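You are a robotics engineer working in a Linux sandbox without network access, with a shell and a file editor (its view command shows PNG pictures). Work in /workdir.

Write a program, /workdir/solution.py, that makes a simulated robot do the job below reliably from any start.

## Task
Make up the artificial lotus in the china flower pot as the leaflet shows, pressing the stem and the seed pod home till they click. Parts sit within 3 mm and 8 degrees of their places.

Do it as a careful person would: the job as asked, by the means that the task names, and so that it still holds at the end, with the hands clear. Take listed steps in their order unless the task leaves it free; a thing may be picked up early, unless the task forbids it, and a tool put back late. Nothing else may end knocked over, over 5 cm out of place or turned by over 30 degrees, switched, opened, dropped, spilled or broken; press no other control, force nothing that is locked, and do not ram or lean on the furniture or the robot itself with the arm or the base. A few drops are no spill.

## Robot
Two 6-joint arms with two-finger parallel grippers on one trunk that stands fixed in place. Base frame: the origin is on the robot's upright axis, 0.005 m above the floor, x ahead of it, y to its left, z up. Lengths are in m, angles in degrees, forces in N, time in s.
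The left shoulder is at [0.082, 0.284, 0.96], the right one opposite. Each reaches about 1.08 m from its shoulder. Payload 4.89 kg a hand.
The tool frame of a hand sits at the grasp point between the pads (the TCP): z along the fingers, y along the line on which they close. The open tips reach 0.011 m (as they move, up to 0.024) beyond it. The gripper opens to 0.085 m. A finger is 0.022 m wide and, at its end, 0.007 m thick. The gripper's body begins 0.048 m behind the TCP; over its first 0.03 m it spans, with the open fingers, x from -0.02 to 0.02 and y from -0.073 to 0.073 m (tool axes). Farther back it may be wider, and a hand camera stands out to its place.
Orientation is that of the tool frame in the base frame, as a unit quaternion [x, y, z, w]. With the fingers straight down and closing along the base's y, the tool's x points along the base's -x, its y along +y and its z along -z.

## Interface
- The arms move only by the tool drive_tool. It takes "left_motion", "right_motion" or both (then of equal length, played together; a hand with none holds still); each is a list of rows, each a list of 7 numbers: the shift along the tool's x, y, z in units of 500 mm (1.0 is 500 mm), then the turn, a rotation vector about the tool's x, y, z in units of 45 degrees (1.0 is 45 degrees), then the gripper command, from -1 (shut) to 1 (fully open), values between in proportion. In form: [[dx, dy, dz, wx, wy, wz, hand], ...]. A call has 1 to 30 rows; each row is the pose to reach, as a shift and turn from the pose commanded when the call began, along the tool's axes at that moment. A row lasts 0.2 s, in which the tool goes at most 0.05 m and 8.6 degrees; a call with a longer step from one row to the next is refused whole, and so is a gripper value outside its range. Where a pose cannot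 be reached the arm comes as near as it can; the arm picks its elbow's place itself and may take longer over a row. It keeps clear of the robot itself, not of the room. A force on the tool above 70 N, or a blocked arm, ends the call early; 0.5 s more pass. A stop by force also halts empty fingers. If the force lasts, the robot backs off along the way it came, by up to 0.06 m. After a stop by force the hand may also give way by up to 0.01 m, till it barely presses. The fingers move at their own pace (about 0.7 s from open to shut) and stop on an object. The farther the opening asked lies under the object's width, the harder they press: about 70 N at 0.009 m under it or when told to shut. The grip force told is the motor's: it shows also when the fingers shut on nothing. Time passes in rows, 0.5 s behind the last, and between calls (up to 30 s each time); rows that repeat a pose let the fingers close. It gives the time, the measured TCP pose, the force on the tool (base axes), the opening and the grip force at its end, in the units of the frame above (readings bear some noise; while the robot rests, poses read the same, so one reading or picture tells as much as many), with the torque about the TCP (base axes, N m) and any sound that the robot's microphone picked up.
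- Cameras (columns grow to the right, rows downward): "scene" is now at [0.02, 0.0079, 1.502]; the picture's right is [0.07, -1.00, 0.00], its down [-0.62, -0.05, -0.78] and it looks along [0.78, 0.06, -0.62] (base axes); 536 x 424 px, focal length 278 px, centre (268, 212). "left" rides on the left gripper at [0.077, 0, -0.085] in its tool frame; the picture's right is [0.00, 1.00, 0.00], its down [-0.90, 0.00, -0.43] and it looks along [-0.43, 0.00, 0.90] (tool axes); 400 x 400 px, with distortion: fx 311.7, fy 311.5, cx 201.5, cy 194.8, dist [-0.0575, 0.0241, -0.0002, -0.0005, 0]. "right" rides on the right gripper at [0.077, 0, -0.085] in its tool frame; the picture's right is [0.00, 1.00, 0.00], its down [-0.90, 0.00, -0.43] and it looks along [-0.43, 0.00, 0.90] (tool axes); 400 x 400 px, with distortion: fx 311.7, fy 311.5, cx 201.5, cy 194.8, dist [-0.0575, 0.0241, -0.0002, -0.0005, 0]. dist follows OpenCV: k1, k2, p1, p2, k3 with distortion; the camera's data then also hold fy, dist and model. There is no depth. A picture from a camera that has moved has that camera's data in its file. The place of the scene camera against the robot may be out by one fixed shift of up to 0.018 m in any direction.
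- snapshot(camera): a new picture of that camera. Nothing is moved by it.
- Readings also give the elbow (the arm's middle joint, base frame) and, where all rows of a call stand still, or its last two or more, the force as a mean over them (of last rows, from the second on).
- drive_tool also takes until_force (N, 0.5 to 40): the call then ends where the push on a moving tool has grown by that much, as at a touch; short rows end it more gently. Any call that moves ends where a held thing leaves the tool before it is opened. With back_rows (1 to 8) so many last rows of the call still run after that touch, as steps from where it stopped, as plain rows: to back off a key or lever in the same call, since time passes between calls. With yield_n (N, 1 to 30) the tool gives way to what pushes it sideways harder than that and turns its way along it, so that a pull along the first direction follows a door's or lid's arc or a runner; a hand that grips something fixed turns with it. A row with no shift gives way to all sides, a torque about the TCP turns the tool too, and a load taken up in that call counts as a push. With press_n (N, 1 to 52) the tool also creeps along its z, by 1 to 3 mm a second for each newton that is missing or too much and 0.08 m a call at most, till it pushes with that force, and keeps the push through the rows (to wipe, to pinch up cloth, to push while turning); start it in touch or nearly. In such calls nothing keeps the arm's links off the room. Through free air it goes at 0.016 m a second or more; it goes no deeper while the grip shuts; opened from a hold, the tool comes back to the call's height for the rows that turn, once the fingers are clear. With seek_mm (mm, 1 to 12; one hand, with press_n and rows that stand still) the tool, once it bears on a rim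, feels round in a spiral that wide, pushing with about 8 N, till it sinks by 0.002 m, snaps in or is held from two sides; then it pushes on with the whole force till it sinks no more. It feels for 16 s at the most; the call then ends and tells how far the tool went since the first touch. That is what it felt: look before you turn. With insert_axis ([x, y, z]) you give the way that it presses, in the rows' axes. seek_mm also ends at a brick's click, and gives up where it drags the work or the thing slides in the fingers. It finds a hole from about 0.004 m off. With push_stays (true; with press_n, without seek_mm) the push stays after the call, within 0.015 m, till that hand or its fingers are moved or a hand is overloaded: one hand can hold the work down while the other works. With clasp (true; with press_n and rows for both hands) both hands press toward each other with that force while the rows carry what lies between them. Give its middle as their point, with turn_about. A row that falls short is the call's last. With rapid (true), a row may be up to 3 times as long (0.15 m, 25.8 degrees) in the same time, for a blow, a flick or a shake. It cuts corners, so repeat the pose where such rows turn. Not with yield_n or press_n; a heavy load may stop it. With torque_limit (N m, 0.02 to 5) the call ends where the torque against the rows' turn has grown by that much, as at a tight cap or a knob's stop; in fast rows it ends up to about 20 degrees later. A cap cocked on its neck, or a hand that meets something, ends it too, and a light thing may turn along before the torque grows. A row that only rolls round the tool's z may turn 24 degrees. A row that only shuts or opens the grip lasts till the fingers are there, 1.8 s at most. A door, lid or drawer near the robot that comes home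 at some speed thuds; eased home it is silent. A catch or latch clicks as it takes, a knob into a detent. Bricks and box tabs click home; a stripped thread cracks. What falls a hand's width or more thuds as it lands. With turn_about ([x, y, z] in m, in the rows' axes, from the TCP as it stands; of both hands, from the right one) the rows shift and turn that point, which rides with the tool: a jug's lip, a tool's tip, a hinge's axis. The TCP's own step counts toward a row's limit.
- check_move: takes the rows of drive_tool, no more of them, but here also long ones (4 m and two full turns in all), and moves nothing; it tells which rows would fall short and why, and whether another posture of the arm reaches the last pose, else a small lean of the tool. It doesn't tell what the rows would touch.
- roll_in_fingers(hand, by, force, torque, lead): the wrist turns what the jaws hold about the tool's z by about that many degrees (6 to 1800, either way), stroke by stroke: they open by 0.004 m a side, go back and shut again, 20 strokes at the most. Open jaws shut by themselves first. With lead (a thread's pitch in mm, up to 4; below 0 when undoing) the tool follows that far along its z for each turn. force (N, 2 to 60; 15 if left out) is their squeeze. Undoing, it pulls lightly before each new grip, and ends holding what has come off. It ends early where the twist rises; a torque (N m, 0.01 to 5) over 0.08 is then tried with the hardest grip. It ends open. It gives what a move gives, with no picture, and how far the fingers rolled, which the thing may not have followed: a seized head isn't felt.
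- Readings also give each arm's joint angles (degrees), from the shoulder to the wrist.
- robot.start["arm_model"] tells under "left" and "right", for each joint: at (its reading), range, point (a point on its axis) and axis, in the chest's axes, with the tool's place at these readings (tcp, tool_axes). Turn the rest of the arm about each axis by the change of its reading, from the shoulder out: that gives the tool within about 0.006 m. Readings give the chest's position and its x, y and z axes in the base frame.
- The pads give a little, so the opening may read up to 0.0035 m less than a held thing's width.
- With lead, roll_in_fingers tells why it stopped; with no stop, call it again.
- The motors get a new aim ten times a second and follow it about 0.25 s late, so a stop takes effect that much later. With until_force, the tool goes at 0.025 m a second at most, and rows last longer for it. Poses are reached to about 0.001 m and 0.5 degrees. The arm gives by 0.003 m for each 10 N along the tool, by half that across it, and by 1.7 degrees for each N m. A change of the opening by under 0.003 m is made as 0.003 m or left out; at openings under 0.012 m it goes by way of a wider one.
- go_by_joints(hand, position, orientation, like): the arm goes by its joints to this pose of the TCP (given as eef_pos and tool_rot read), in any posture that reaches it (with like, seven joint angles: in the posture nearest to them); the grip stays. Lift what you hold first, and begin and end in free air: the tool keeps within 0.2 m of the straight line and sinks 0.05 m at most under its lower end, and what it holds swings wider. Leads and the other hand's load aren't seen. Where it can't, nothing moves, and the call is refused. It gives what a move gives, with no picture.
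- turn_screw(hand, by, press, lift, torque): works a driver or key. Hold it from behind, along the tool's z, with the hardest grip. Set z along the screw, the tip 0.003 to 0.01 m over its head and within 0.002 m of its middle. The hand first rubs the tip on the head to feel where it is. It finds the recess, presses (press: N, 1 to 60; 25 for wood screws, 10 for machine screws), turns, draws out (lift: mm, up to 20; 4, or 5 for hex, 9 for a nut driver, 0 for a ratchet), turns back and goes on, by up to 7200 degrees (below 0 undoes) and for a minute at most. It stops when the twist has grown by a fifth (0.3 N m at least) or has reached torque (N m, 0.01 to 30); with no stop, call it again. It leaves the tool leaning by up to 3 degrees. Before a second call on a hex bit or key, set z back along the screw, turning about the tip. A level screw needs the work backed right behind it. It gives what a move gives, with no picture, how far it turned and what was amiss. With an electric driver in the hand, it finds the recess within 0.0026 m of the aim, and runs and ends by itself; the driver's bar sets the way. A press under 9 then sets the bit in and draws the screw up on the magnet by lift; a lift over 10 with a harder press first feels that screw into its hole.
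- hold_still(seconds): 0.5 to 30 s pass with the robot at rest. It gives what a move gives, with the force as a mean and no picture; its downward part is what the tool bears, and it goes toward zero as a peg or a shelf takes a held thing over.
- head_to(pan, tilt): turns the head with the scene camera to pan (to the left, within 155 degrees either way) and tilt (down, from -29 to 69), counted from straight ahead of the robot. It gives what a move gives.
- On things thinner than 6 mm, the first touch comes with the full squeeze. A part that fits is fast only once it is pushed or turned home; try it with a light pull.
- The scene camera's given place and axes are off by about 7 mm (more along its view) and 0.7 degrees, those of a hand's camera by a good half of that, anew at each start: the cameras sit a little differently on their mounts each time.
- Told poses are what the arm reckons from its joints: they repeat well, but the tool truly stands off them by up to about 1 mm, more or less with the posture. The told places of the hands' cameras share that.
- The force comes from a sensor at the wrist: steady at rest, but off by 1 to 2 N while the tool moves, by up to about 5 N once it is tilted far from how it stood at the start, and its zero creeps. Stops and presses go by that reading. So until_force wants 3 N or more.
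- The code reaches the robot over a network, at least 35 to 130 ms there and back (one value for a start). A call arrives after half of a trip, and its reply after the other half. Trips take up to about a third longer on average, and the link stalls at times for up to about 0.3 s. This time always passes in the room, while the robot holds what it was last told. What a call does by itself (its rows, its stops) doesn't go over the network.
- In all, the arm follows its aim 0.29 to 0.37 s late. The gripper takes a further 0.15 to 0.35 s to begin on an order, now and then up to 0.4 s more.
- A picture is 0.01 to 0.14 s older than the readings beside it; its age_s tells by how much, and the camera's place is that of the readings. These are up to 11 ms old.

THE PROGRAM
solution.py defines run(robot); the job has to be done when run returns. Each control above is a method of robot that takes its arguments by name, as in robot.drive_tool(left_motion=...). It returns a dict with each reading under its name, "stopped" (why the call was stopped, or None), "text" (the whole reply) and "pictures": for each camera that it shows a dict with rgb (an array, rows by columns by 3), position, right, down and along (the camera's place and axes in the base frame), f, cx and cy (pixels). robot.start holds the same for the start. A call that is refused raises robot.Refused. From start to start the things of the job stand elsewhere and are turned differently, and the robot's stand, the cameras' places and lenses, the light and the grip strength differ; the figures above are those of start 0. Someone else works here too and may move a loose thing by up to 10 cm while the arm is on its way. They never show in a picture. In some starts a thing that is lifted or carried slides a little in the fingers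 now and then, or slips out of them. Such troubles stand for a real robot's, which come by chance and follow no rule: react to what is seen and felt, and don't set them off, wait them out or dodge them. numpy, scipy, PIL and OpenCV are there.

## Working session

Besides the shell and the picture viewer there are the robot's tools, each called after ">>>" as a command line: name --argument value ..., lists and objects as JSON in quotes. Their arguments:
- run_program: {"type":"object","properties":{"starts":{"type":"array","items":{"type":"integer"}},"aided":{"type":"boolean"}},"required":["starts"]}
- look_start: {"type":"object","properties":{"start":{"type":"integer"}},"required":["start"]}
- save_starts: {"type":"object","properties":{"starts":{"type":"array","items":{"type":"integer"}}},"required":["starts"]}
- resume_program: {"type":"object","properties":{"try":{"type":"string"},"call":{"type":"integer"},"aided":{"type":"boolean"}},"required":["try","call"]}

Start 0 reads:
time: 0.0
left_eef_pos: [0.5821, 0.3682, 1.014]
left_tool_rot: [0.0, 1.0, 0.0, 0.0]
left_contact_force: [0.0, 0.0, 0.0]
left_moment: [0.0, 0.0, 0.0]
left_opening: 0.0852
left_gripper_force: 0.1
left_joint angles: [-9.1, 4.9, 0.0, 104.0, 108.9, 90.0, -9.2]
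left_elbow: [0.097, 0.4192, 1.3828]
right_eef_pos: [0.5544, -0.0796, 1.095]
right_tool_rot: [-0.001, 1.0, -0.001, -0.001]
right_contact_force: [0.0, 0.0, 0.0]
right_moment: [0.0, 0.0, 0.0]
right_opening: 0.0852
right_gripper_force: 0.1
right_joint angles: [21.7, 12.9, 0.0, 82.5, 95.3, 90.0, 21.6]
right_elbow: [0.1461, -0.378, 1.374]
chest position: [-0.0001, -0.0001, 0.9599]
chest axes: [[1.0, -0.0002, 0.0], [0.0002, 1.0, 0.0], [0.0, 0.0, 1.0]]
head pan, tilt: [4.2, 38.7]
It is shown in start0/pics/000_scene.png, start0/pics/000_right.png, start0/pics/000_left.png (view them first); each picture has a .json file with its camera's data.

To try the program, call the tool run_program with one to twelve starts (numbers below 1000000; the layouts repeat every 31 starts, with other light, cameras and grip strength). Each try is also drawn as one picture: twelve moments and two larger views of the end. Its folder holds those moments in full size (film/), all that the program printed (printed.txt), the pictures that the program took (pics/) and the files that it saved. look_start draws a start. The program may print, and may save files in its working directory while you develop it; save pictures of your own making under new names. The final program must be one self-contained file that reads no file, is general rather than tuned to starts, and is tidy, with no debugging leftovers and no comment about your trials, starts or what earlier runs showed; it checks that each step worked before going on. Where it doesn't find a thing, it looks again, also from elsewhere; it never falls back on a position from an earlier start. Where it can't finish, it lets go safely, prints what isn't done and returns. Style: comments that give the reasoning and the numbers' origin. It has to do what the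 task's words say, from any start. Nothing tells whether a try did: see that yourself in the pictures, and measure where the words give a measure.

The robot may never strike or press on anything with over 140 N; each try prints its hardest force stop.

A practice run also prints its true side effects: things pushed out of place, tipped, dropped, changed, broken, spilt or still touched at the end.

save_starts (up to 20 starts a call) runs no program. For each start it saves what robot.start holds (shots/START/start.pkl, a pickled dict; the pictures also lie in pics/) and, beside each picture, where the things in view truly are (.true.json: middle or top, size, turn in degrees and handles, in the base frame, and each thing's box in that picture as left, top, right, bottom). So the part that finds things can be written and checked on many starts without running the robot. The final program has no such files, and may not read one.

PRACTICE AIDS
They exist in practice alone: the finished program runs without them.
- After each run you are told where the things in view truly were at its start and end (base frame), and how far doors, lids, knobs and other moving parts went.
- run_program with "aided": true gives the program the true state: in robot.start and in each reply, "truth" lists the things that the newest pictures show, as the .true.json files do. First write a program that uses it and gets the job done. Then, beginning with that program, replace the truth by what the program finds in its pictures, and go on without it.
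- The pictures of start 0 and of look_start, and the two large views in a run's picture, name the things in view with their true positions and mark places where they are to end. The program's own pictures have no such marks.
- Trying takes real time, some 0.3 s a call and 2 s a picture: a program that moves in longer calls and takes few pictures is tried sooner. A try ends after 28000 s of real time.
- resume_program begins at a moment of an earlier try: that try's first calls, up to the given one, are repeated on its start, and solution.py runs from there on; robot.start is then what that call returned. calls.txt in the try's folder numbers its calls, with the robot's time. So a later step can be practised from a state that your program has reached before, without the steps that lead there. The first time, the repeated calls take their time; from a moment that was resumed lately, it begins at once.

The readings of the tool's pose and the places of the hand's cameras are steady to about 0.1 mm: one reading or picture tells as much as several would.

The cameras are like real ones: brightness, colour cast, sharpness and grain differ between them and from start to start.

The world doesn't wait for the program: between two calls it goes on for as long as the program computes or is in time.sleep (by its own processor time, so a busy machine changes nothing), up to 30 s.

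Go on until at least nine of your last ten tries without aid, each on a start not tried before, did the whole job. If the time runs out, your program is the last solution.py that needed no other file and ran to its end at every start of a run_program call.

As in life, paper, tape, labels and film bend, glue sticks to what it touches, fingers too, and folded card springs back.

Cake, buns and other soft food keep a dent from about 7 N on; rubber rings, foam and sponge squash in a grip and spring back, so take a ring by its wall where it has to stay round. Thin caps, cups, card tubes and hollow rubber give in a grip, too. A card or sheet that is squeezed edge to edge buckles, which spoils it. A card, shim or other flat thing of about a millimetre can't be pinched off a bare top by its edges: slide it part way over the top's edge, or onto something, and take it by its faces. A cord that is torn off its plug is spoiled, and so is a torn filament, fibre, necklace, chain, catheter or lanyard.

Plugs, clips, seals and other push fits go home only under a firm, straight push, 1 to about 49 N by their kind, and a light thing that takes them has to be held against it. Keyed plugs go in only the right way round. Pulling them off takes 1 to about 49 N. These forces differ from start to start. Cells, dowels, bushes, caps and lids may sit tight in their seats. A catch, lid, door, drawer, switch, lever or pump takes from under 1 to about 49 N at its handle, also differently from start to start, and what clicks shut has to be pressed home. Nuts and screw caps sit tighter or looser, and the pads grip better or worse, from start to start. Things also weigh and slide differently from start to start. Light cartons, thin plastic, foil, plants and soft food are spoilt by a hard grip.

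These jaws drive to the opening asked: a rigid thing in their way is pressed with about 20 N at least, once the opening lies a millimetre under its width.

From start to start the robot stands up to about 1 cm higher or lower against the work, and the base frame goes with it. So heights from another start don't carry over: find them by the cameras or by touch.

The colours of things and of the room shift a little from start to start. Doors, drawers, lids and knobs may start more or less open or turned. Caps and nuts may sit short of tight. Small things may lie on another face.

```bash
cd /workdir; ls -laR . | head -50; cat start0/pics/*.json
```

```text
.:
total 16
drwxr-xr-x  4 agent agent 4096 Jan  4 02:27 .
drwxr-xr-x 22 root  root  4096 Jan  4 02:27 ..
drwxr-xr-x  2 agent agent 4096 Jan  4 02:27 pics
drwxr-xr-x  3 agent agent 4096 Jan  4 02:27 start0

./pics:
total 8
drwxr-xr-x 2 agent agent 4096 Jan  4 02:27 .
drwxr-xr-x 4 agent agent 4096 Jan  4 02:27 ..

./start0:
total 12
drwxr-xr-x 3 agent agent 4096 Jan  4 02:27 .
drwxr-xr-x 4 agent agent 4096 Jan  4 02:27 ..
drwxr-xr-x 2 agent agent 4096 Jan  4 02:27 pics

./start0/pics:
total 756
drwxr-xr-x 2 agent agent   4096 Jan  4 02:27 .
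drwxr-xr-x 3 agent agent   4096 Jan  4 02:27 ..
-rw-r--r-- 1 agent agent    276 Jan  1  1970 000_left.json
-rw-r--r-- 1 agent agent 227215 Jan  1  1970 000_left.png
-rw-r--r-- 1 agent agent    274 Jan  1  1970 000_right.json
-rw-r--r-- 1 agent agent 230283 Jan  1  1970 000_right.png
-rw-r--r-- 1 agent agent    195 Jan  1  1970 000_scene.json
-rw-r--r-- 1 agent agent 289157 Jan  1  1970 000_scene.png
{"position": [0.5055, 0.3665, 1.0982], "right": [0.0019, 1.0, -0.0014], "down": [0.9032, -0.0011, 0.4293], "along": [0.4293, -0.002, -0.9032], "f": 311.7, "cx": 201.5, "cy": 194.8, "fy": 311.5, "dist": [-0.0575, 0.0241, -0.0002, -0.0005, 0], "model": "radial", "age_s": 0.037}{"position": [0.4782, -0.0794, 1.1789], "right": [0.0, 1.0, -0.0021], "down": [0.9036, 0.0009, 0.4284], "along": [0.4284, -0.0019, -0.9036], "f": 311.7, "cx": 201.5, "cy": 194.8, "fy": 311.5, "dist": [-0.0575, 0.0241, -0.0002, -0.0005, 0], "model": "radial", "age_s": 0.055}{"position": [0.02, 0.0079, 1.502], "right": [0.0738, -0.9973, 0.0], "down": [-0.6231, -0.0461, -0.7808], "along": [0.7787, 0.0577, -0.6248], "f": 277.6, "cx": 268.0, "cy": 212.0, "age_s": 0.026}
```

View /workdir/start0/pics/000_scene.png

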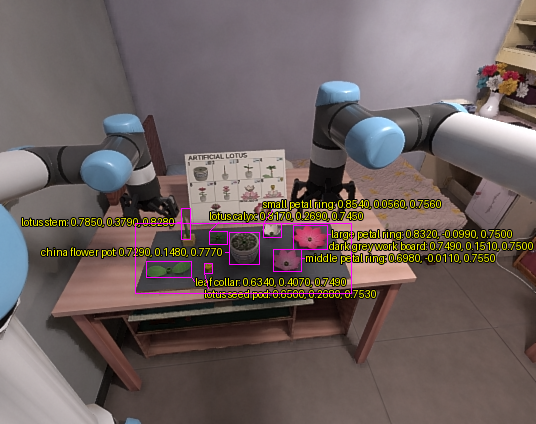

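View /workdir/start0/pics/000_right.png

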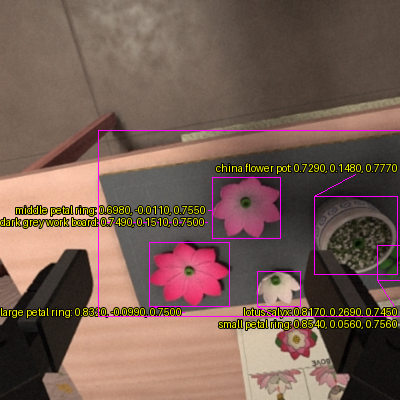

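View /workdir/start0/pics/000_left.png

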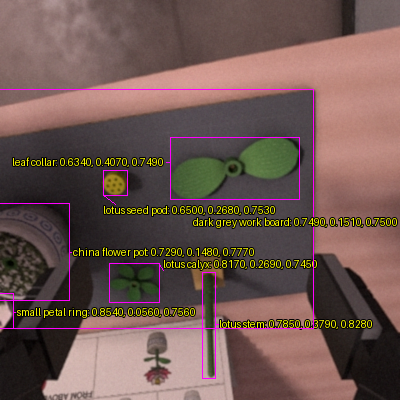

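>>> save_starts --starts '[0,1,2,3,4,5,6,7,8,9,10,11,12,13,14,15,16,17,18,19]'

```text
shots/0: start.pkl, pics/000_scene.true.json, pics/000_right.true.json, pics/000_left.true.json
shots/1: start.pkl, pics/000_scene.true.json, pics/000_right.true.json, pics/000_left.true.json
shots/2: start.pkl, pics/000_scene.true.json, pics/000_right.true.json, pics/000_left.true.json
shots/3: start.pkl, pics/000_scene.true.json, pics/000_right.true.json, pics/000_left.true.json
shots/4: start.pkl, pics/000_scene.true.json, pics/000_right.true.json, pics/000_left.true.json
shots/5: start.pkl, pics/000_scene.true.json, pics/000_right.true.json, pics/000_left.true.json
shots/6: start.pkl, pics/000_scene.true.json, pics/000_right.true.json, pics/000_left.true.json
shots/7: start.pkl, pics/000_scene.true.json, pics/000_right.true.json, pics/000_left.true.json
shots/8: start.pkl, pics/000_scene.true.json, pics/000_right.true.json, pics/000_left.true.json
shots/9: start.pkl, pics/000_scene.true.json, pics/000_right.true.json, pics/000_left.true.json
shots/10: start.pkl, pics/000_scene.true.json, pics/000_right.true.json, pics/000_left.true.json
shots/11: start.pkl, pics/000_scene.true.json, pics/000_right.true.json, pics/000_left.true.json
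shots/12: start.pkl, pics/000_scene.true.json, pics/000_right.true.json, pics/000_left.true.json
shots/13: start.pkl, pics/000_scene.true.json, pics/000_right.true.json, pics/000_left.true.json
shots/14: start.pkl, pics/000_scene.true.json, pics/000_right.true.json, pics/000_left.true.json
shots/15: start.pkl, pics/000_scene.true.json, pics/000_right.true.json, pics/000_left.true.json
shots/16: start.pkl, pics/000_scene.true.json, pics/000_right.true.json, pics/000_left.true.json
shots/17: start.pkl, pics/000_scene.true.json, pics/000_right.true.json, pics/000_left.true.json
shots/18: start.pkl, pics/000_scene.true.json, pics/000_right.true.json, pics/000_left.true.json
shots/19: start.pkl, pics/000_scene.true.json, pics/000_right.true.json, pics/000_left.true.json
```

```bash
cd /workdir; ls -R shots | head -40; cat shots/0/pics/*scene*.true.json; nproc; free -g; python3 -c "import cv2,numpy,scipy;print(cv2.__version__,numpy.__version__,scipy.__version__)"; pip list 2>/dev/null
```

```text
shots:
0
1
10
11
12
13
14
15
16
17
18
19
2
3
4
5
6
7
8
9

shots/0:
pics
start.pkl

shots/0/pics:
000_left.json
000_left.png
000_left.true.json
000_right.json
000_right.png
000_right.true.json
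000_scene.json
000_scene.png
000_scene.true.json

shots/1:
pics
start.pkl
{"time_s": 0.0, "things": [{"name": "china flower pot", "centre": [0.729, 0.148, 0.777], "size": [0.104, 0.104, 0.075], "yaw": -81.0, "tilt": 0, "foot_top_z": [0.739, 0.814], "box": [229, 232, 259, 264]}, {"name": "leaf collar", "centre": [0.634, 0.407, 0.749], "size": [0.155, 0.051, 0.019], "yaw": -73.0, "tilt": 0, "foot_top_z": [0.739, 0.758], "box": [146, 261, 191, 277]}, {"name": "lotus calyx", "centre": [0.817, 0.269, 0.745], "size": [0.071, 0.075, 0.012], "yaw": -81.0, "tilt": 0, "foot_top_z": [0.739, 0.751], "box": [209, 231, 227, 244]}, {"name": "large petal ring", "centre": [0.832, -0.099, 0.75], "size": [0.14, 0.14, 0.022], "yaw": -81.0, "tilt": 0, "foot_top_z": [0.739, 0.762], "box": [293, 225, 327, 249]}, {"name": "middle petal ring", "centre": [0.698, -0.011, 0.755], "size": [0.102, 0.104, 0.032], "yaw": -81.0, "tilt": 0, "foot_top_z": [0.739, 0.771], "box": [273, 249, 301, 271]}, {"name": "small petal ring", "centre": [0.854, 0.056, 0.756], "size": [0.075, 0.066, 0.034], "yaw": -81.0, "tilt": 0, "foot_top_z": [0.739, 0.774], "box": [263, 223, 281, 237]}, {"name": "lotus stem", "centre": [0.785, 0.379, 0.828], "size": [0.015, 0.015, 0.167], "yaw": -81.0, "tilt": 0, "foot_top_z": [0.744, 0.911], "box": [181, 208, 190, 239]}, {"name": "lotus seed pod", "centre": [0.65, 0.268, 0.753], "size": [0.026, 0.026, 0.028], "yaw": -81.0, "tilt": 0, "foot_top_z": [0.739, 0.767], "box": [204, 263, 212, 273]}, {"name": "dark grey work board", "centre": [0.749, 0.151, 0.75], "size": [0.74, 0.3, 0.039], "yaw": -81.0, "tilt": 0, "foot_top_z": [0.73, 0.769], "box": [135, 223, 351, 293]}]}2
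               total        used        free      shared  buff/cache   available
Mem:               3           0           3           0           0           3
Swap:              0           0           0
4.12.0 2.3.5 1.16.1
```

```bash
cd /workdir; cat > t1.py <<'E'
import json,pickle,numpy as np
for s in range(20):
    d=json.load(open(f'shots/{s}/pics/000_scene.true.json'))
    st=pickle.load(open(f'shots/{s}/start.pkl','rb'))
    print(s, np.round(st['left_eef_pos'],3), np.round(st['right_eef_pos'],3), st.get('head pan, tilt'))
    for t in d['things']:
        print('    ',t['name'].ljust(22),t['centre'],t['size'],t['yaw'],t['tilt'],t['foot_top_z'], {k:v for k,v in t.items() if k not in ('name','centre','size','yaw','tilt','foot_top_z','box')})
st=pickle.load(open(f'shots/0/start.pkl','rb'))
for k,v in st.items():
    if k!='pictures': print(k,':',v)
print({k:v for k,v in st['pictures']['left'].items() if k!='rgb'})
E
python3 t1.py
```

```text
0 [0.582 0.368 1.014] [ 0.554 -0.08   1.095] [4.2, 38.7]
     china flower pot       [0.729, 0.148, 0.777] [0.104, 0.104, 0.075] -81.0 0 [0.739, 0.814] {}
     leaf collar            [0.634, 0.407, 0.749] [0.155, 0.051, 0.019] -73.0 0 [0.739, 0.758] {}
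     lotus calyx            [0.817, 0.269, 0.745] [0.071, 0.075, 0.012] -81.0 0 [0.739, 0.751] {}
     large petal ring       [0.832, -0.099, 0.75] [0.14, 0.14, 0.022] -81.0 0 [0.739, 0.762] {}
     middle petal ring      [0.698, -0.011, 0.755] [0.102, 0.104, 0.032] -81.0 0 [0.739, 0.771] {}
     small petal ring       [0.854, 0.056, 0.756] [0.075, 0.066, 0.034] -81.0 0 [0.739, 0.774] {}
     lotus stem             [0.785, 0.379, 0.828] [0.015, 0.015, 0.167] -81.0 0 [0.744, 0.911] {}
     lotus seed pod         [0.65, 0.268, 0.753] [0.026, 0.026, 0.028] -81.0 0 [0.739, 0.767] {}
     dark grey work board   [0.749, 0.151, 0.75] [0.74, 0.3, 0.039] -81.0 0 [0.73, 0.769] {}
1 [0.525 0.372 1.095] [ 0.543 -0.141  1.026] [-4.2, 52.3]
     china flower pot       [0.824, 0.105, 0.776] [0.104, 0.104, 0.075] -89.0 0 [0.738, 0.813] {}
     leaf collar            [0.763, 0.373, 0.748] [0.155, 0.051, 0.019] -81.0 0 [0.738, 0.758] {}
     lotus calyx            [0.927, 0.213, 0.744] [0.071, 0.075, 0.012] -89.0 0 [0.738, 0.75] {}
     large petal ring       [0.946, -0.231, 0.75] [0.14, 0.14, 0.022] -25.0 0 [0.738, 0.761] {}
     middle petal ring      [0.772, -0.049, 0.755] [0.102, 0.104, 0.032] -89.0 0 [0.738, 0.771] {}
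     small petal ring       [0.936, -0.003, 0.756] [0.075, 0.066, 0.034] -89.0 0 [0.738, 0.773] {}
     lotus stem             [0.909, 0.326, 0.827] [0.015, 0.015, 0.167] -89.0 0 [0.743, 0.91] {}
     lotus seed pod         [0.761, 0.233, 0.752] [0.026, 0.026, 0.028] -89.0 0 [0.738, 0.766] {}
2 [0.601 0.137 1.035] [ 0.508 -0.309  1.089] [-16.9, 43.5]
     china flower pot       [0.762, -0.185, 0.773] [0.104, 0.104, 0.075] -103.0 0 [0.735, 0.81] {}
     leaf collar            [0.767, 0.091, 0.745] [0.155, 0.051, 0.019] -95.0 0 [0.735, 0.755] {}
     lotus calyx            [0.888, -0.104, 0.741] [0.071, 0.075, 0.012] -103.0 0 [0.735, 0.747] {}
     large petal ring       [0.742, -0.534, 0.747] [0.14, 0.14, 0.022] -10.0 0 [0.735, 0.758] {}
     middle petal ring      [0.676, -0.322, 0.752] [0.102, 0.104, 0.032] -103.0 0 [0.735, 0.768] {}
     small petal ring       [0.846, -0.316, 0.753] [0.075, 0.066, 0.034] -103.0 0 [0.735, 0.77] {}
     lotus stem             [0.898, 0.011, 0.824] [0.015, 0.015, 0.167] -103.0 0 [0.74, 0.907] {}
     lotus seed pod         [0.732, -0.045, 0.749] [0.026, 0.026, 0.028] -103.0 0 [0.735, 0.763] {}
3 [0.633 0.208 1.088] [ 0.704 -0.346  1.028] [-7.8, 35.8]
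     china flower pot       [0.799, -0.077, 0.779] [0.104, 0.104, 0.075] -97.0 0 [0.742, 0.817] {}
     leaf collar            [0.776, 0.198, 0.752] [0.155, 0.051, 0.019] -89.0 0 [0.742, 0.761] {}
     lotus calyx            [0.916, 0.017, 0.748] [0.071, 0.075, 0.012] -97.0 0 [0.742, 0.754] {}
     large petal ring       [0.796, -0.434, 0.753] [0.14, 0.14, 0.022] -171.0 0 [0.742, 0.764] {}
     middle petal ring      [0.727, -0.222, 0.758] [0.102, 0.104, 0.032] -97.0 0 [0.742, 0.774] {}
     small petal ring       [0.895, -0.199, 0.759] [0.075, 0.066, 0.034] -97.0 0 [0.742, 0.776] {}
     lotus stem             [0.914, 0.131, 0.83] [0.015, 0.015, 0.167] -97.0 0 [0.747, 0.914] {}
     lotus seed pod         [0.755, 0.06, 0.756] [0.026, 0.026, 0.028] -97.0 0 [0.742, 0.77] {}
     dark grey work board   [0.819, -0.079, 0.752] [0.74, 0.3, 0.039] -97.0 0 [0.733, 0.772] {}
4 [0.507 0.323 1.029] [ 0.557 -0.064  1.092] [13.4, 34.6]
     china flower pot       [0.831, 0.152, 0.775] [0.104, 0.104, 0.075] -86.0 0 [0.737, 0.812] {}
     leaf collar            [0.759, 0.418, 0.747] [0.155, 0.051, 0.019] -78.0 0 [0.737, 0.756] {}
     lotus calyx            [0.929, 0.265, 0.743] [0.071, 0.075, 0.012] -86.0 0 [0.737, 0.749] {}
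     large petal ring       [0.924, -0.19, 0.748] [0.14, 0.14, 0.022] 166.0 0 [0.737, 0.76] {}
     middle petal ring      [0.786, -0.004, 0.753] [0.102, 0.104, 0.032] -86.0 0 [0.737, 0.769] {}
     small petal ring       [0.948, 0.049, 0.754] [0.075, 0.066, 0.034] -86.0 0 [0.737, 0.772] {}
     lotus stem             [0.907, 0.377, 0.826] [0.015, 0.015, 0.167] -86.0 0 [0.742, 0.909] {}
     lotus seed pod         [0.763, 0.278, 0.751] [0.026, 0.026, 0.028] -86.0 0 [0.737, 0.765] {}
5 [0.611 0.475 1.098] [ 0.558 -0.061  1.03 ] [6.7, 43.4]
     china flower pot       [0.758, 0.113, 0.777] [0.104, 0.104, 0.075] -83.0 0 [0.74, 0.815] {}
     leaf collar            [0.672, 0.375, 0.75] [0.155, 0.051, 0.019] -75.0 0 [0.74, 0.759] {}
     lotus calyx            [0.85, 0.231, 0.746] [0.071, 0.075, 0.012] -83.0 0 [0.74, 0.752] {}
     large petal ring       [0.854, -0.138, 0.751] [0.14, 0.14, 0.022] -83.0 0 [0.74, 0.762] {}
     middle petal ring      [0.722, -0.045, 0.756] [0.102, 0.104, 0.032] -83.0 0 [0.74, 0.772] {}
     small petal ring       [0.88, 0.017, 0.757] [0.075, 0.066, 0.034] -83.0 0 [0.74, 0.774] {}
     lotus stem             [0.822, 0.342, 0.828] [0.015, 0.015, 0.167] -83.0 0 [0.745, 0.912] {}
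     lotus seed pod         [0.683, 0.235, 0.754] [0.026, 0.026, 0.028] -83.0 0 [0.74, 0.768] {}
     dark grey work board   [0.778, 0.115, 0.75] [0.74, 0.3, 0.039] -83.0 0 [0.731, 0.77] {}
6 [0.627 0.451 1.077] [ 0.558 -0.058  1.043] [10.6, 42.6]
     china flower pot       [0.728, 0.174, 0.787] [0.104, 0.104, 0.075] -81.0 0 [0.75, 0.825] {}
     leaf collar            [0.632, 0.432, 0.759] [0.155, 0.051, 0.019] -73.0 0 [0.75, 0.769] {}
     lotus calyx            [0.815, 0.296, 0.756] [0.071, 0.075, 0.012] -81.0 0 [0.75, 0.761] {}
     large petal ring       [0.893, -0.149, 0.761] [0.14, 0.14, 0.022] -148.0 0 [0.75, 0.772] {}
     middle petal ring      [0.697, 0.015, 0.766] [0.102, 0.104, 0.032] -81.0 0 [0.75, 0.782] {}
     small petal ring       [0.854, 0.083, 0.767] [0.075, 0.066, 0.034] -81.0 0 [0.75, 0.784] {}
     lotus stem             [0.783, 0.405, 0.838] [0.015, 0.015, 0.167] -81.0 0 [0.755, 0.922] {}
     lotus seed pod         [0.648, 0.293, 0.764] [0.026, 0.026, 0.028] -81.0 0 [0.75, 0.778] {}
     dark grey work board   [0.748, 0.177, 0.76] [0.74, 0.3, 0.039] -81.0 0 [0.741, 0.78] {}
7 [0.569 0.472 1.031] [ 0.555 -0.077  1.043] [6.4, 40.7]
     china flower pot       [0.819, 0.133, 0.782] [0.104, 0.104, 0.075] -82.0 0 [0.745, 0.82] {}
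     leaf collar            [0.726, 0.392, 0.754] [0.155, 0.051, 0.019] -74.0 0 [0.745, 0.764] {}
     lotus calyx            [0.908, 0.254, 0.751] [0.071, 0.075, 0.012] -82.0 0 [0.745, 0.757] {}
     large petal ring       [0.954, -0.17, 0.756] [0.14, 0.14, 0.022] 104.0 0 [0.745, 0.767] {}
     middle petal ring      [0.787, -0.026, 0.761] [0.102, 0.104, 0.032] -82.0 0 [0.745, 0.777] {}
     small petal ring       [0.944, 0.04, 0.762] [0.075, 0.066, 0.034] -82.0 0 [0.745, 0.779] {}
     lotus stem             [0.876, 0.364, 0.833] [0.015, 0.015, 0.167] -82.0 0 [0.75, 0.917] {}
     lotus seed pod         [0.741, 0.253, 0.759] [0.026, 0.026, 0.028] -82.0 0 [0.745, 0.773] {}
8 [0.502 0.524 1.018] [0.559 0.034 1.066] [25.6, 44.8]
     china flower pot       [0.67, 0.399, 0.778] [0.104, 0.104, 0.075] -51.0 0 [0.74, 0.815] {}
     leaf collar            [0.457, 0.575, 0.75] [0.155, 0.051, 0.019] -43.0 0 [0.74, 0.76] {}
     lotus calyx            [0.684, 0.548, 0.746] [0.071, 0.075, 0.012] -51.0 0 [0.74, 0.752] {}
     large petal ring       [0.965, 0.215, 0.752] [0.14, 0.14, 0.022] 139.0 0 [0.74, 0.763] {}
     middle petal ring      [0.723, 0.246, 0.756] [0.102, 0.104, 0.032] -51.0 0 [0.74, 0.773] {}
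     small petal ring       [0.824, 0.383, 0.758] [0.075, 0.066, 0.034] -51.0 0 [0.74, 0.775] {}
     lotus stem             [0.601, 0.627, 0.829] [0.015, 0.015, 0.167] -51.0 0 [0.745, 0.912] {}
     lotus seed pod         [0.541, 0.463, 0.754] [0.026, 0.026, 0.028] -51.0 0 [0.74, 0.768] {}
     dark grey work board   [0.685, 0.412, 0.751] [0.74, 0.3, 0.039] -51.0 0 [0.731, 0.77] {}Traceback (most recent call last):
  File "/workdir/t1.py", line 7, in <module>
    print('    ',t['name'].ljust(22),t['centre'],t['size'],t['yaw'],t['tilt'],t['foot_top_z'], {k:v for k,v in t.items() if k not in ('name','centre','size','yaw','tilt','foot_top_z','box')})
                                                 ~^^^^^^^^
KeyError: 'size'
```

```bash
cd /workdir; mkdir -p v; python3 -c "
from PIL import Image
W=Image.new('RGB',(536*3,424*3))
for s in range(9):
    W.paste(Image.open(f'shots/{s}/pics/000_scene.png'),((s%3)*536,(s//3)*424))
W.save('v/a.png')
im=Image.open('shots/0/pics/000_scene.png').crop((170,135,310,225)).resize((1400,900),Image.LANCZOS); im.save('v/b.png')
"
```

```text
(no output)
```

View /workdir/v/a.png

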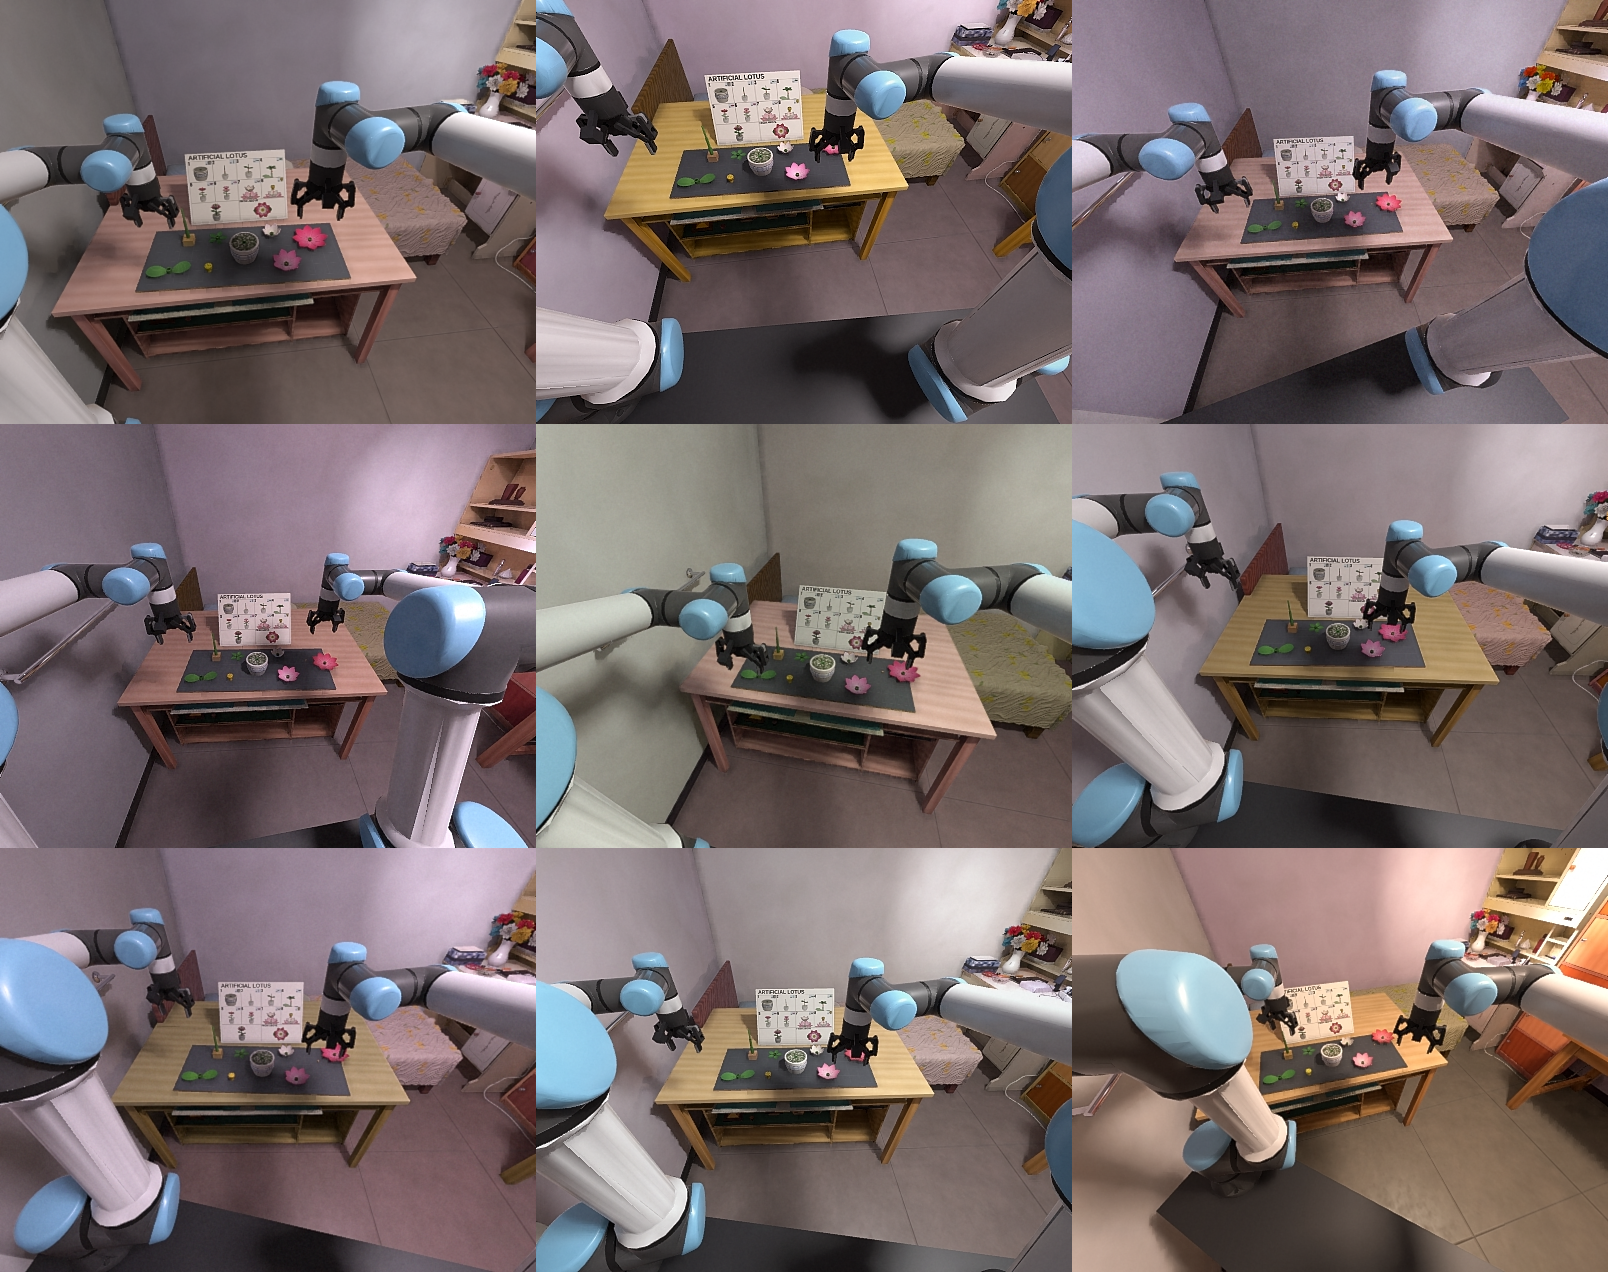

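View /workdir/v/b.png

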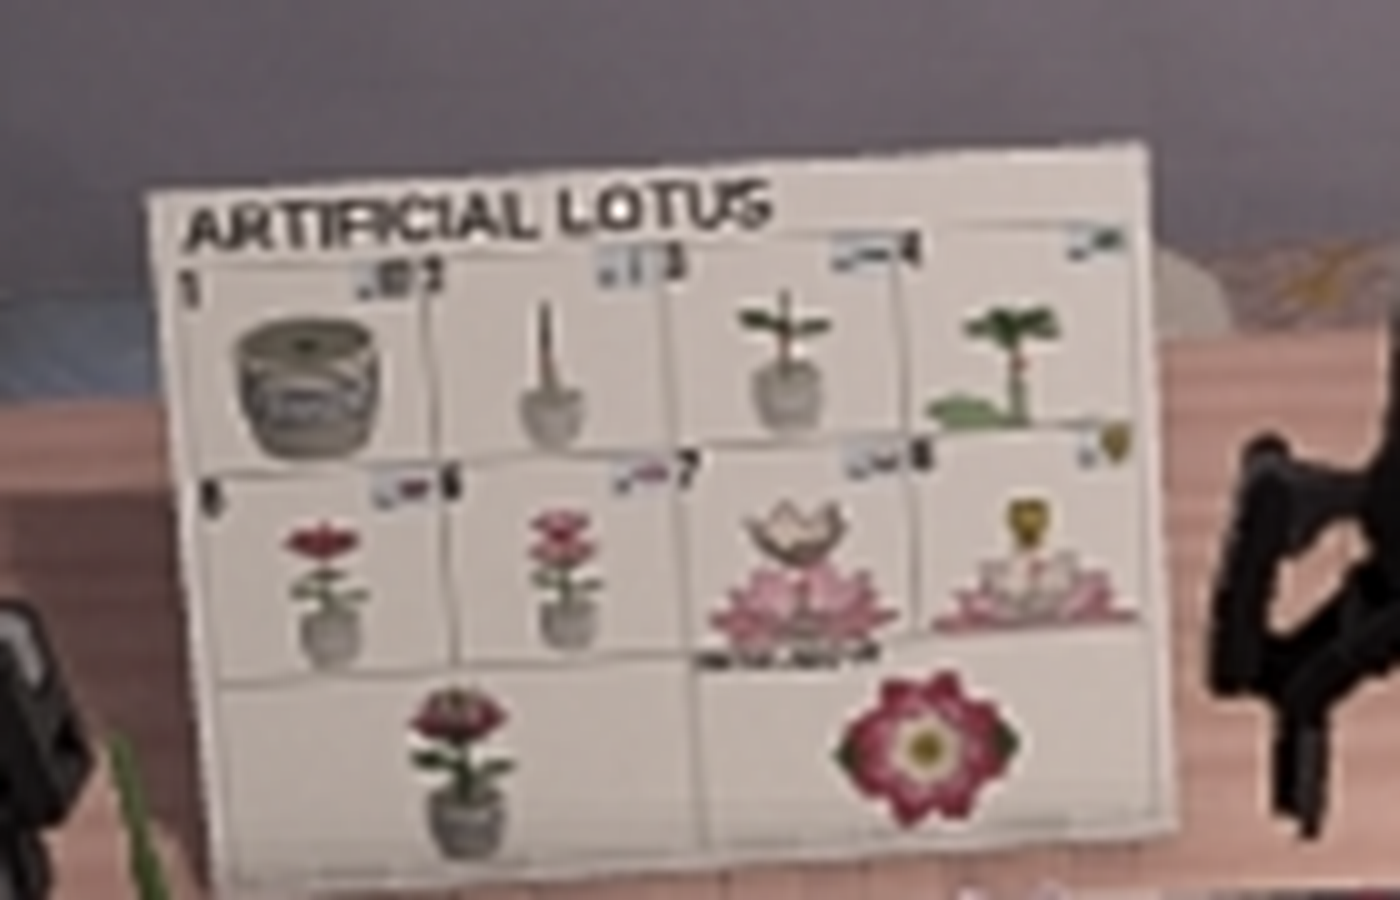

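>>> save_starts --starts '[20,21,22,23,24,25,26,27,28,29,30]'

```text
shots/20: start.pkl, pics/000_scene.true.json, pics/000_right.true.json, pics/000_left.true.json
shots/21: start.pkl, pics/000_scene.true.json, pics/000_right.true.json, pics/000_left.true.json
shots/22: start.pkl, pics/000_scene.true.json, pics/000_right.true.json, pics/000_left.true.json
shots/23: start.pkl, pics/000_scene.true.json, pics/000_right.true.json, pics/000_left.true.json
shots/24: start.pkl, pics/000_scene.true.json, pics/000_right.true.json, pics/000_left.true.json
shots/25: start.pkl, pics/000_scene.true.json, pics/000_right.true.json, pics/000_left.true.json
shots/26: start.pkl, pics/000_scene.true.json, pics/000_right.true.json, pics/000_left.true.json
shots/27: start.pkl, pics/000_scene.true.json, pics/000_right.true.json, pics/000_left.true.json
shots/28: start.pkl, pics/000_scene.true.json, pics/000_right.true.json, pics/000_left.true.json
shots/29: start.pkl, pics/000_scene.true.json, pics/000_right.true.json, pics/000_left.true.json
shots/30: start.pkl, pics/000_scene.true.json, pics/000_right.true.json, pics/000_left.true.json
```

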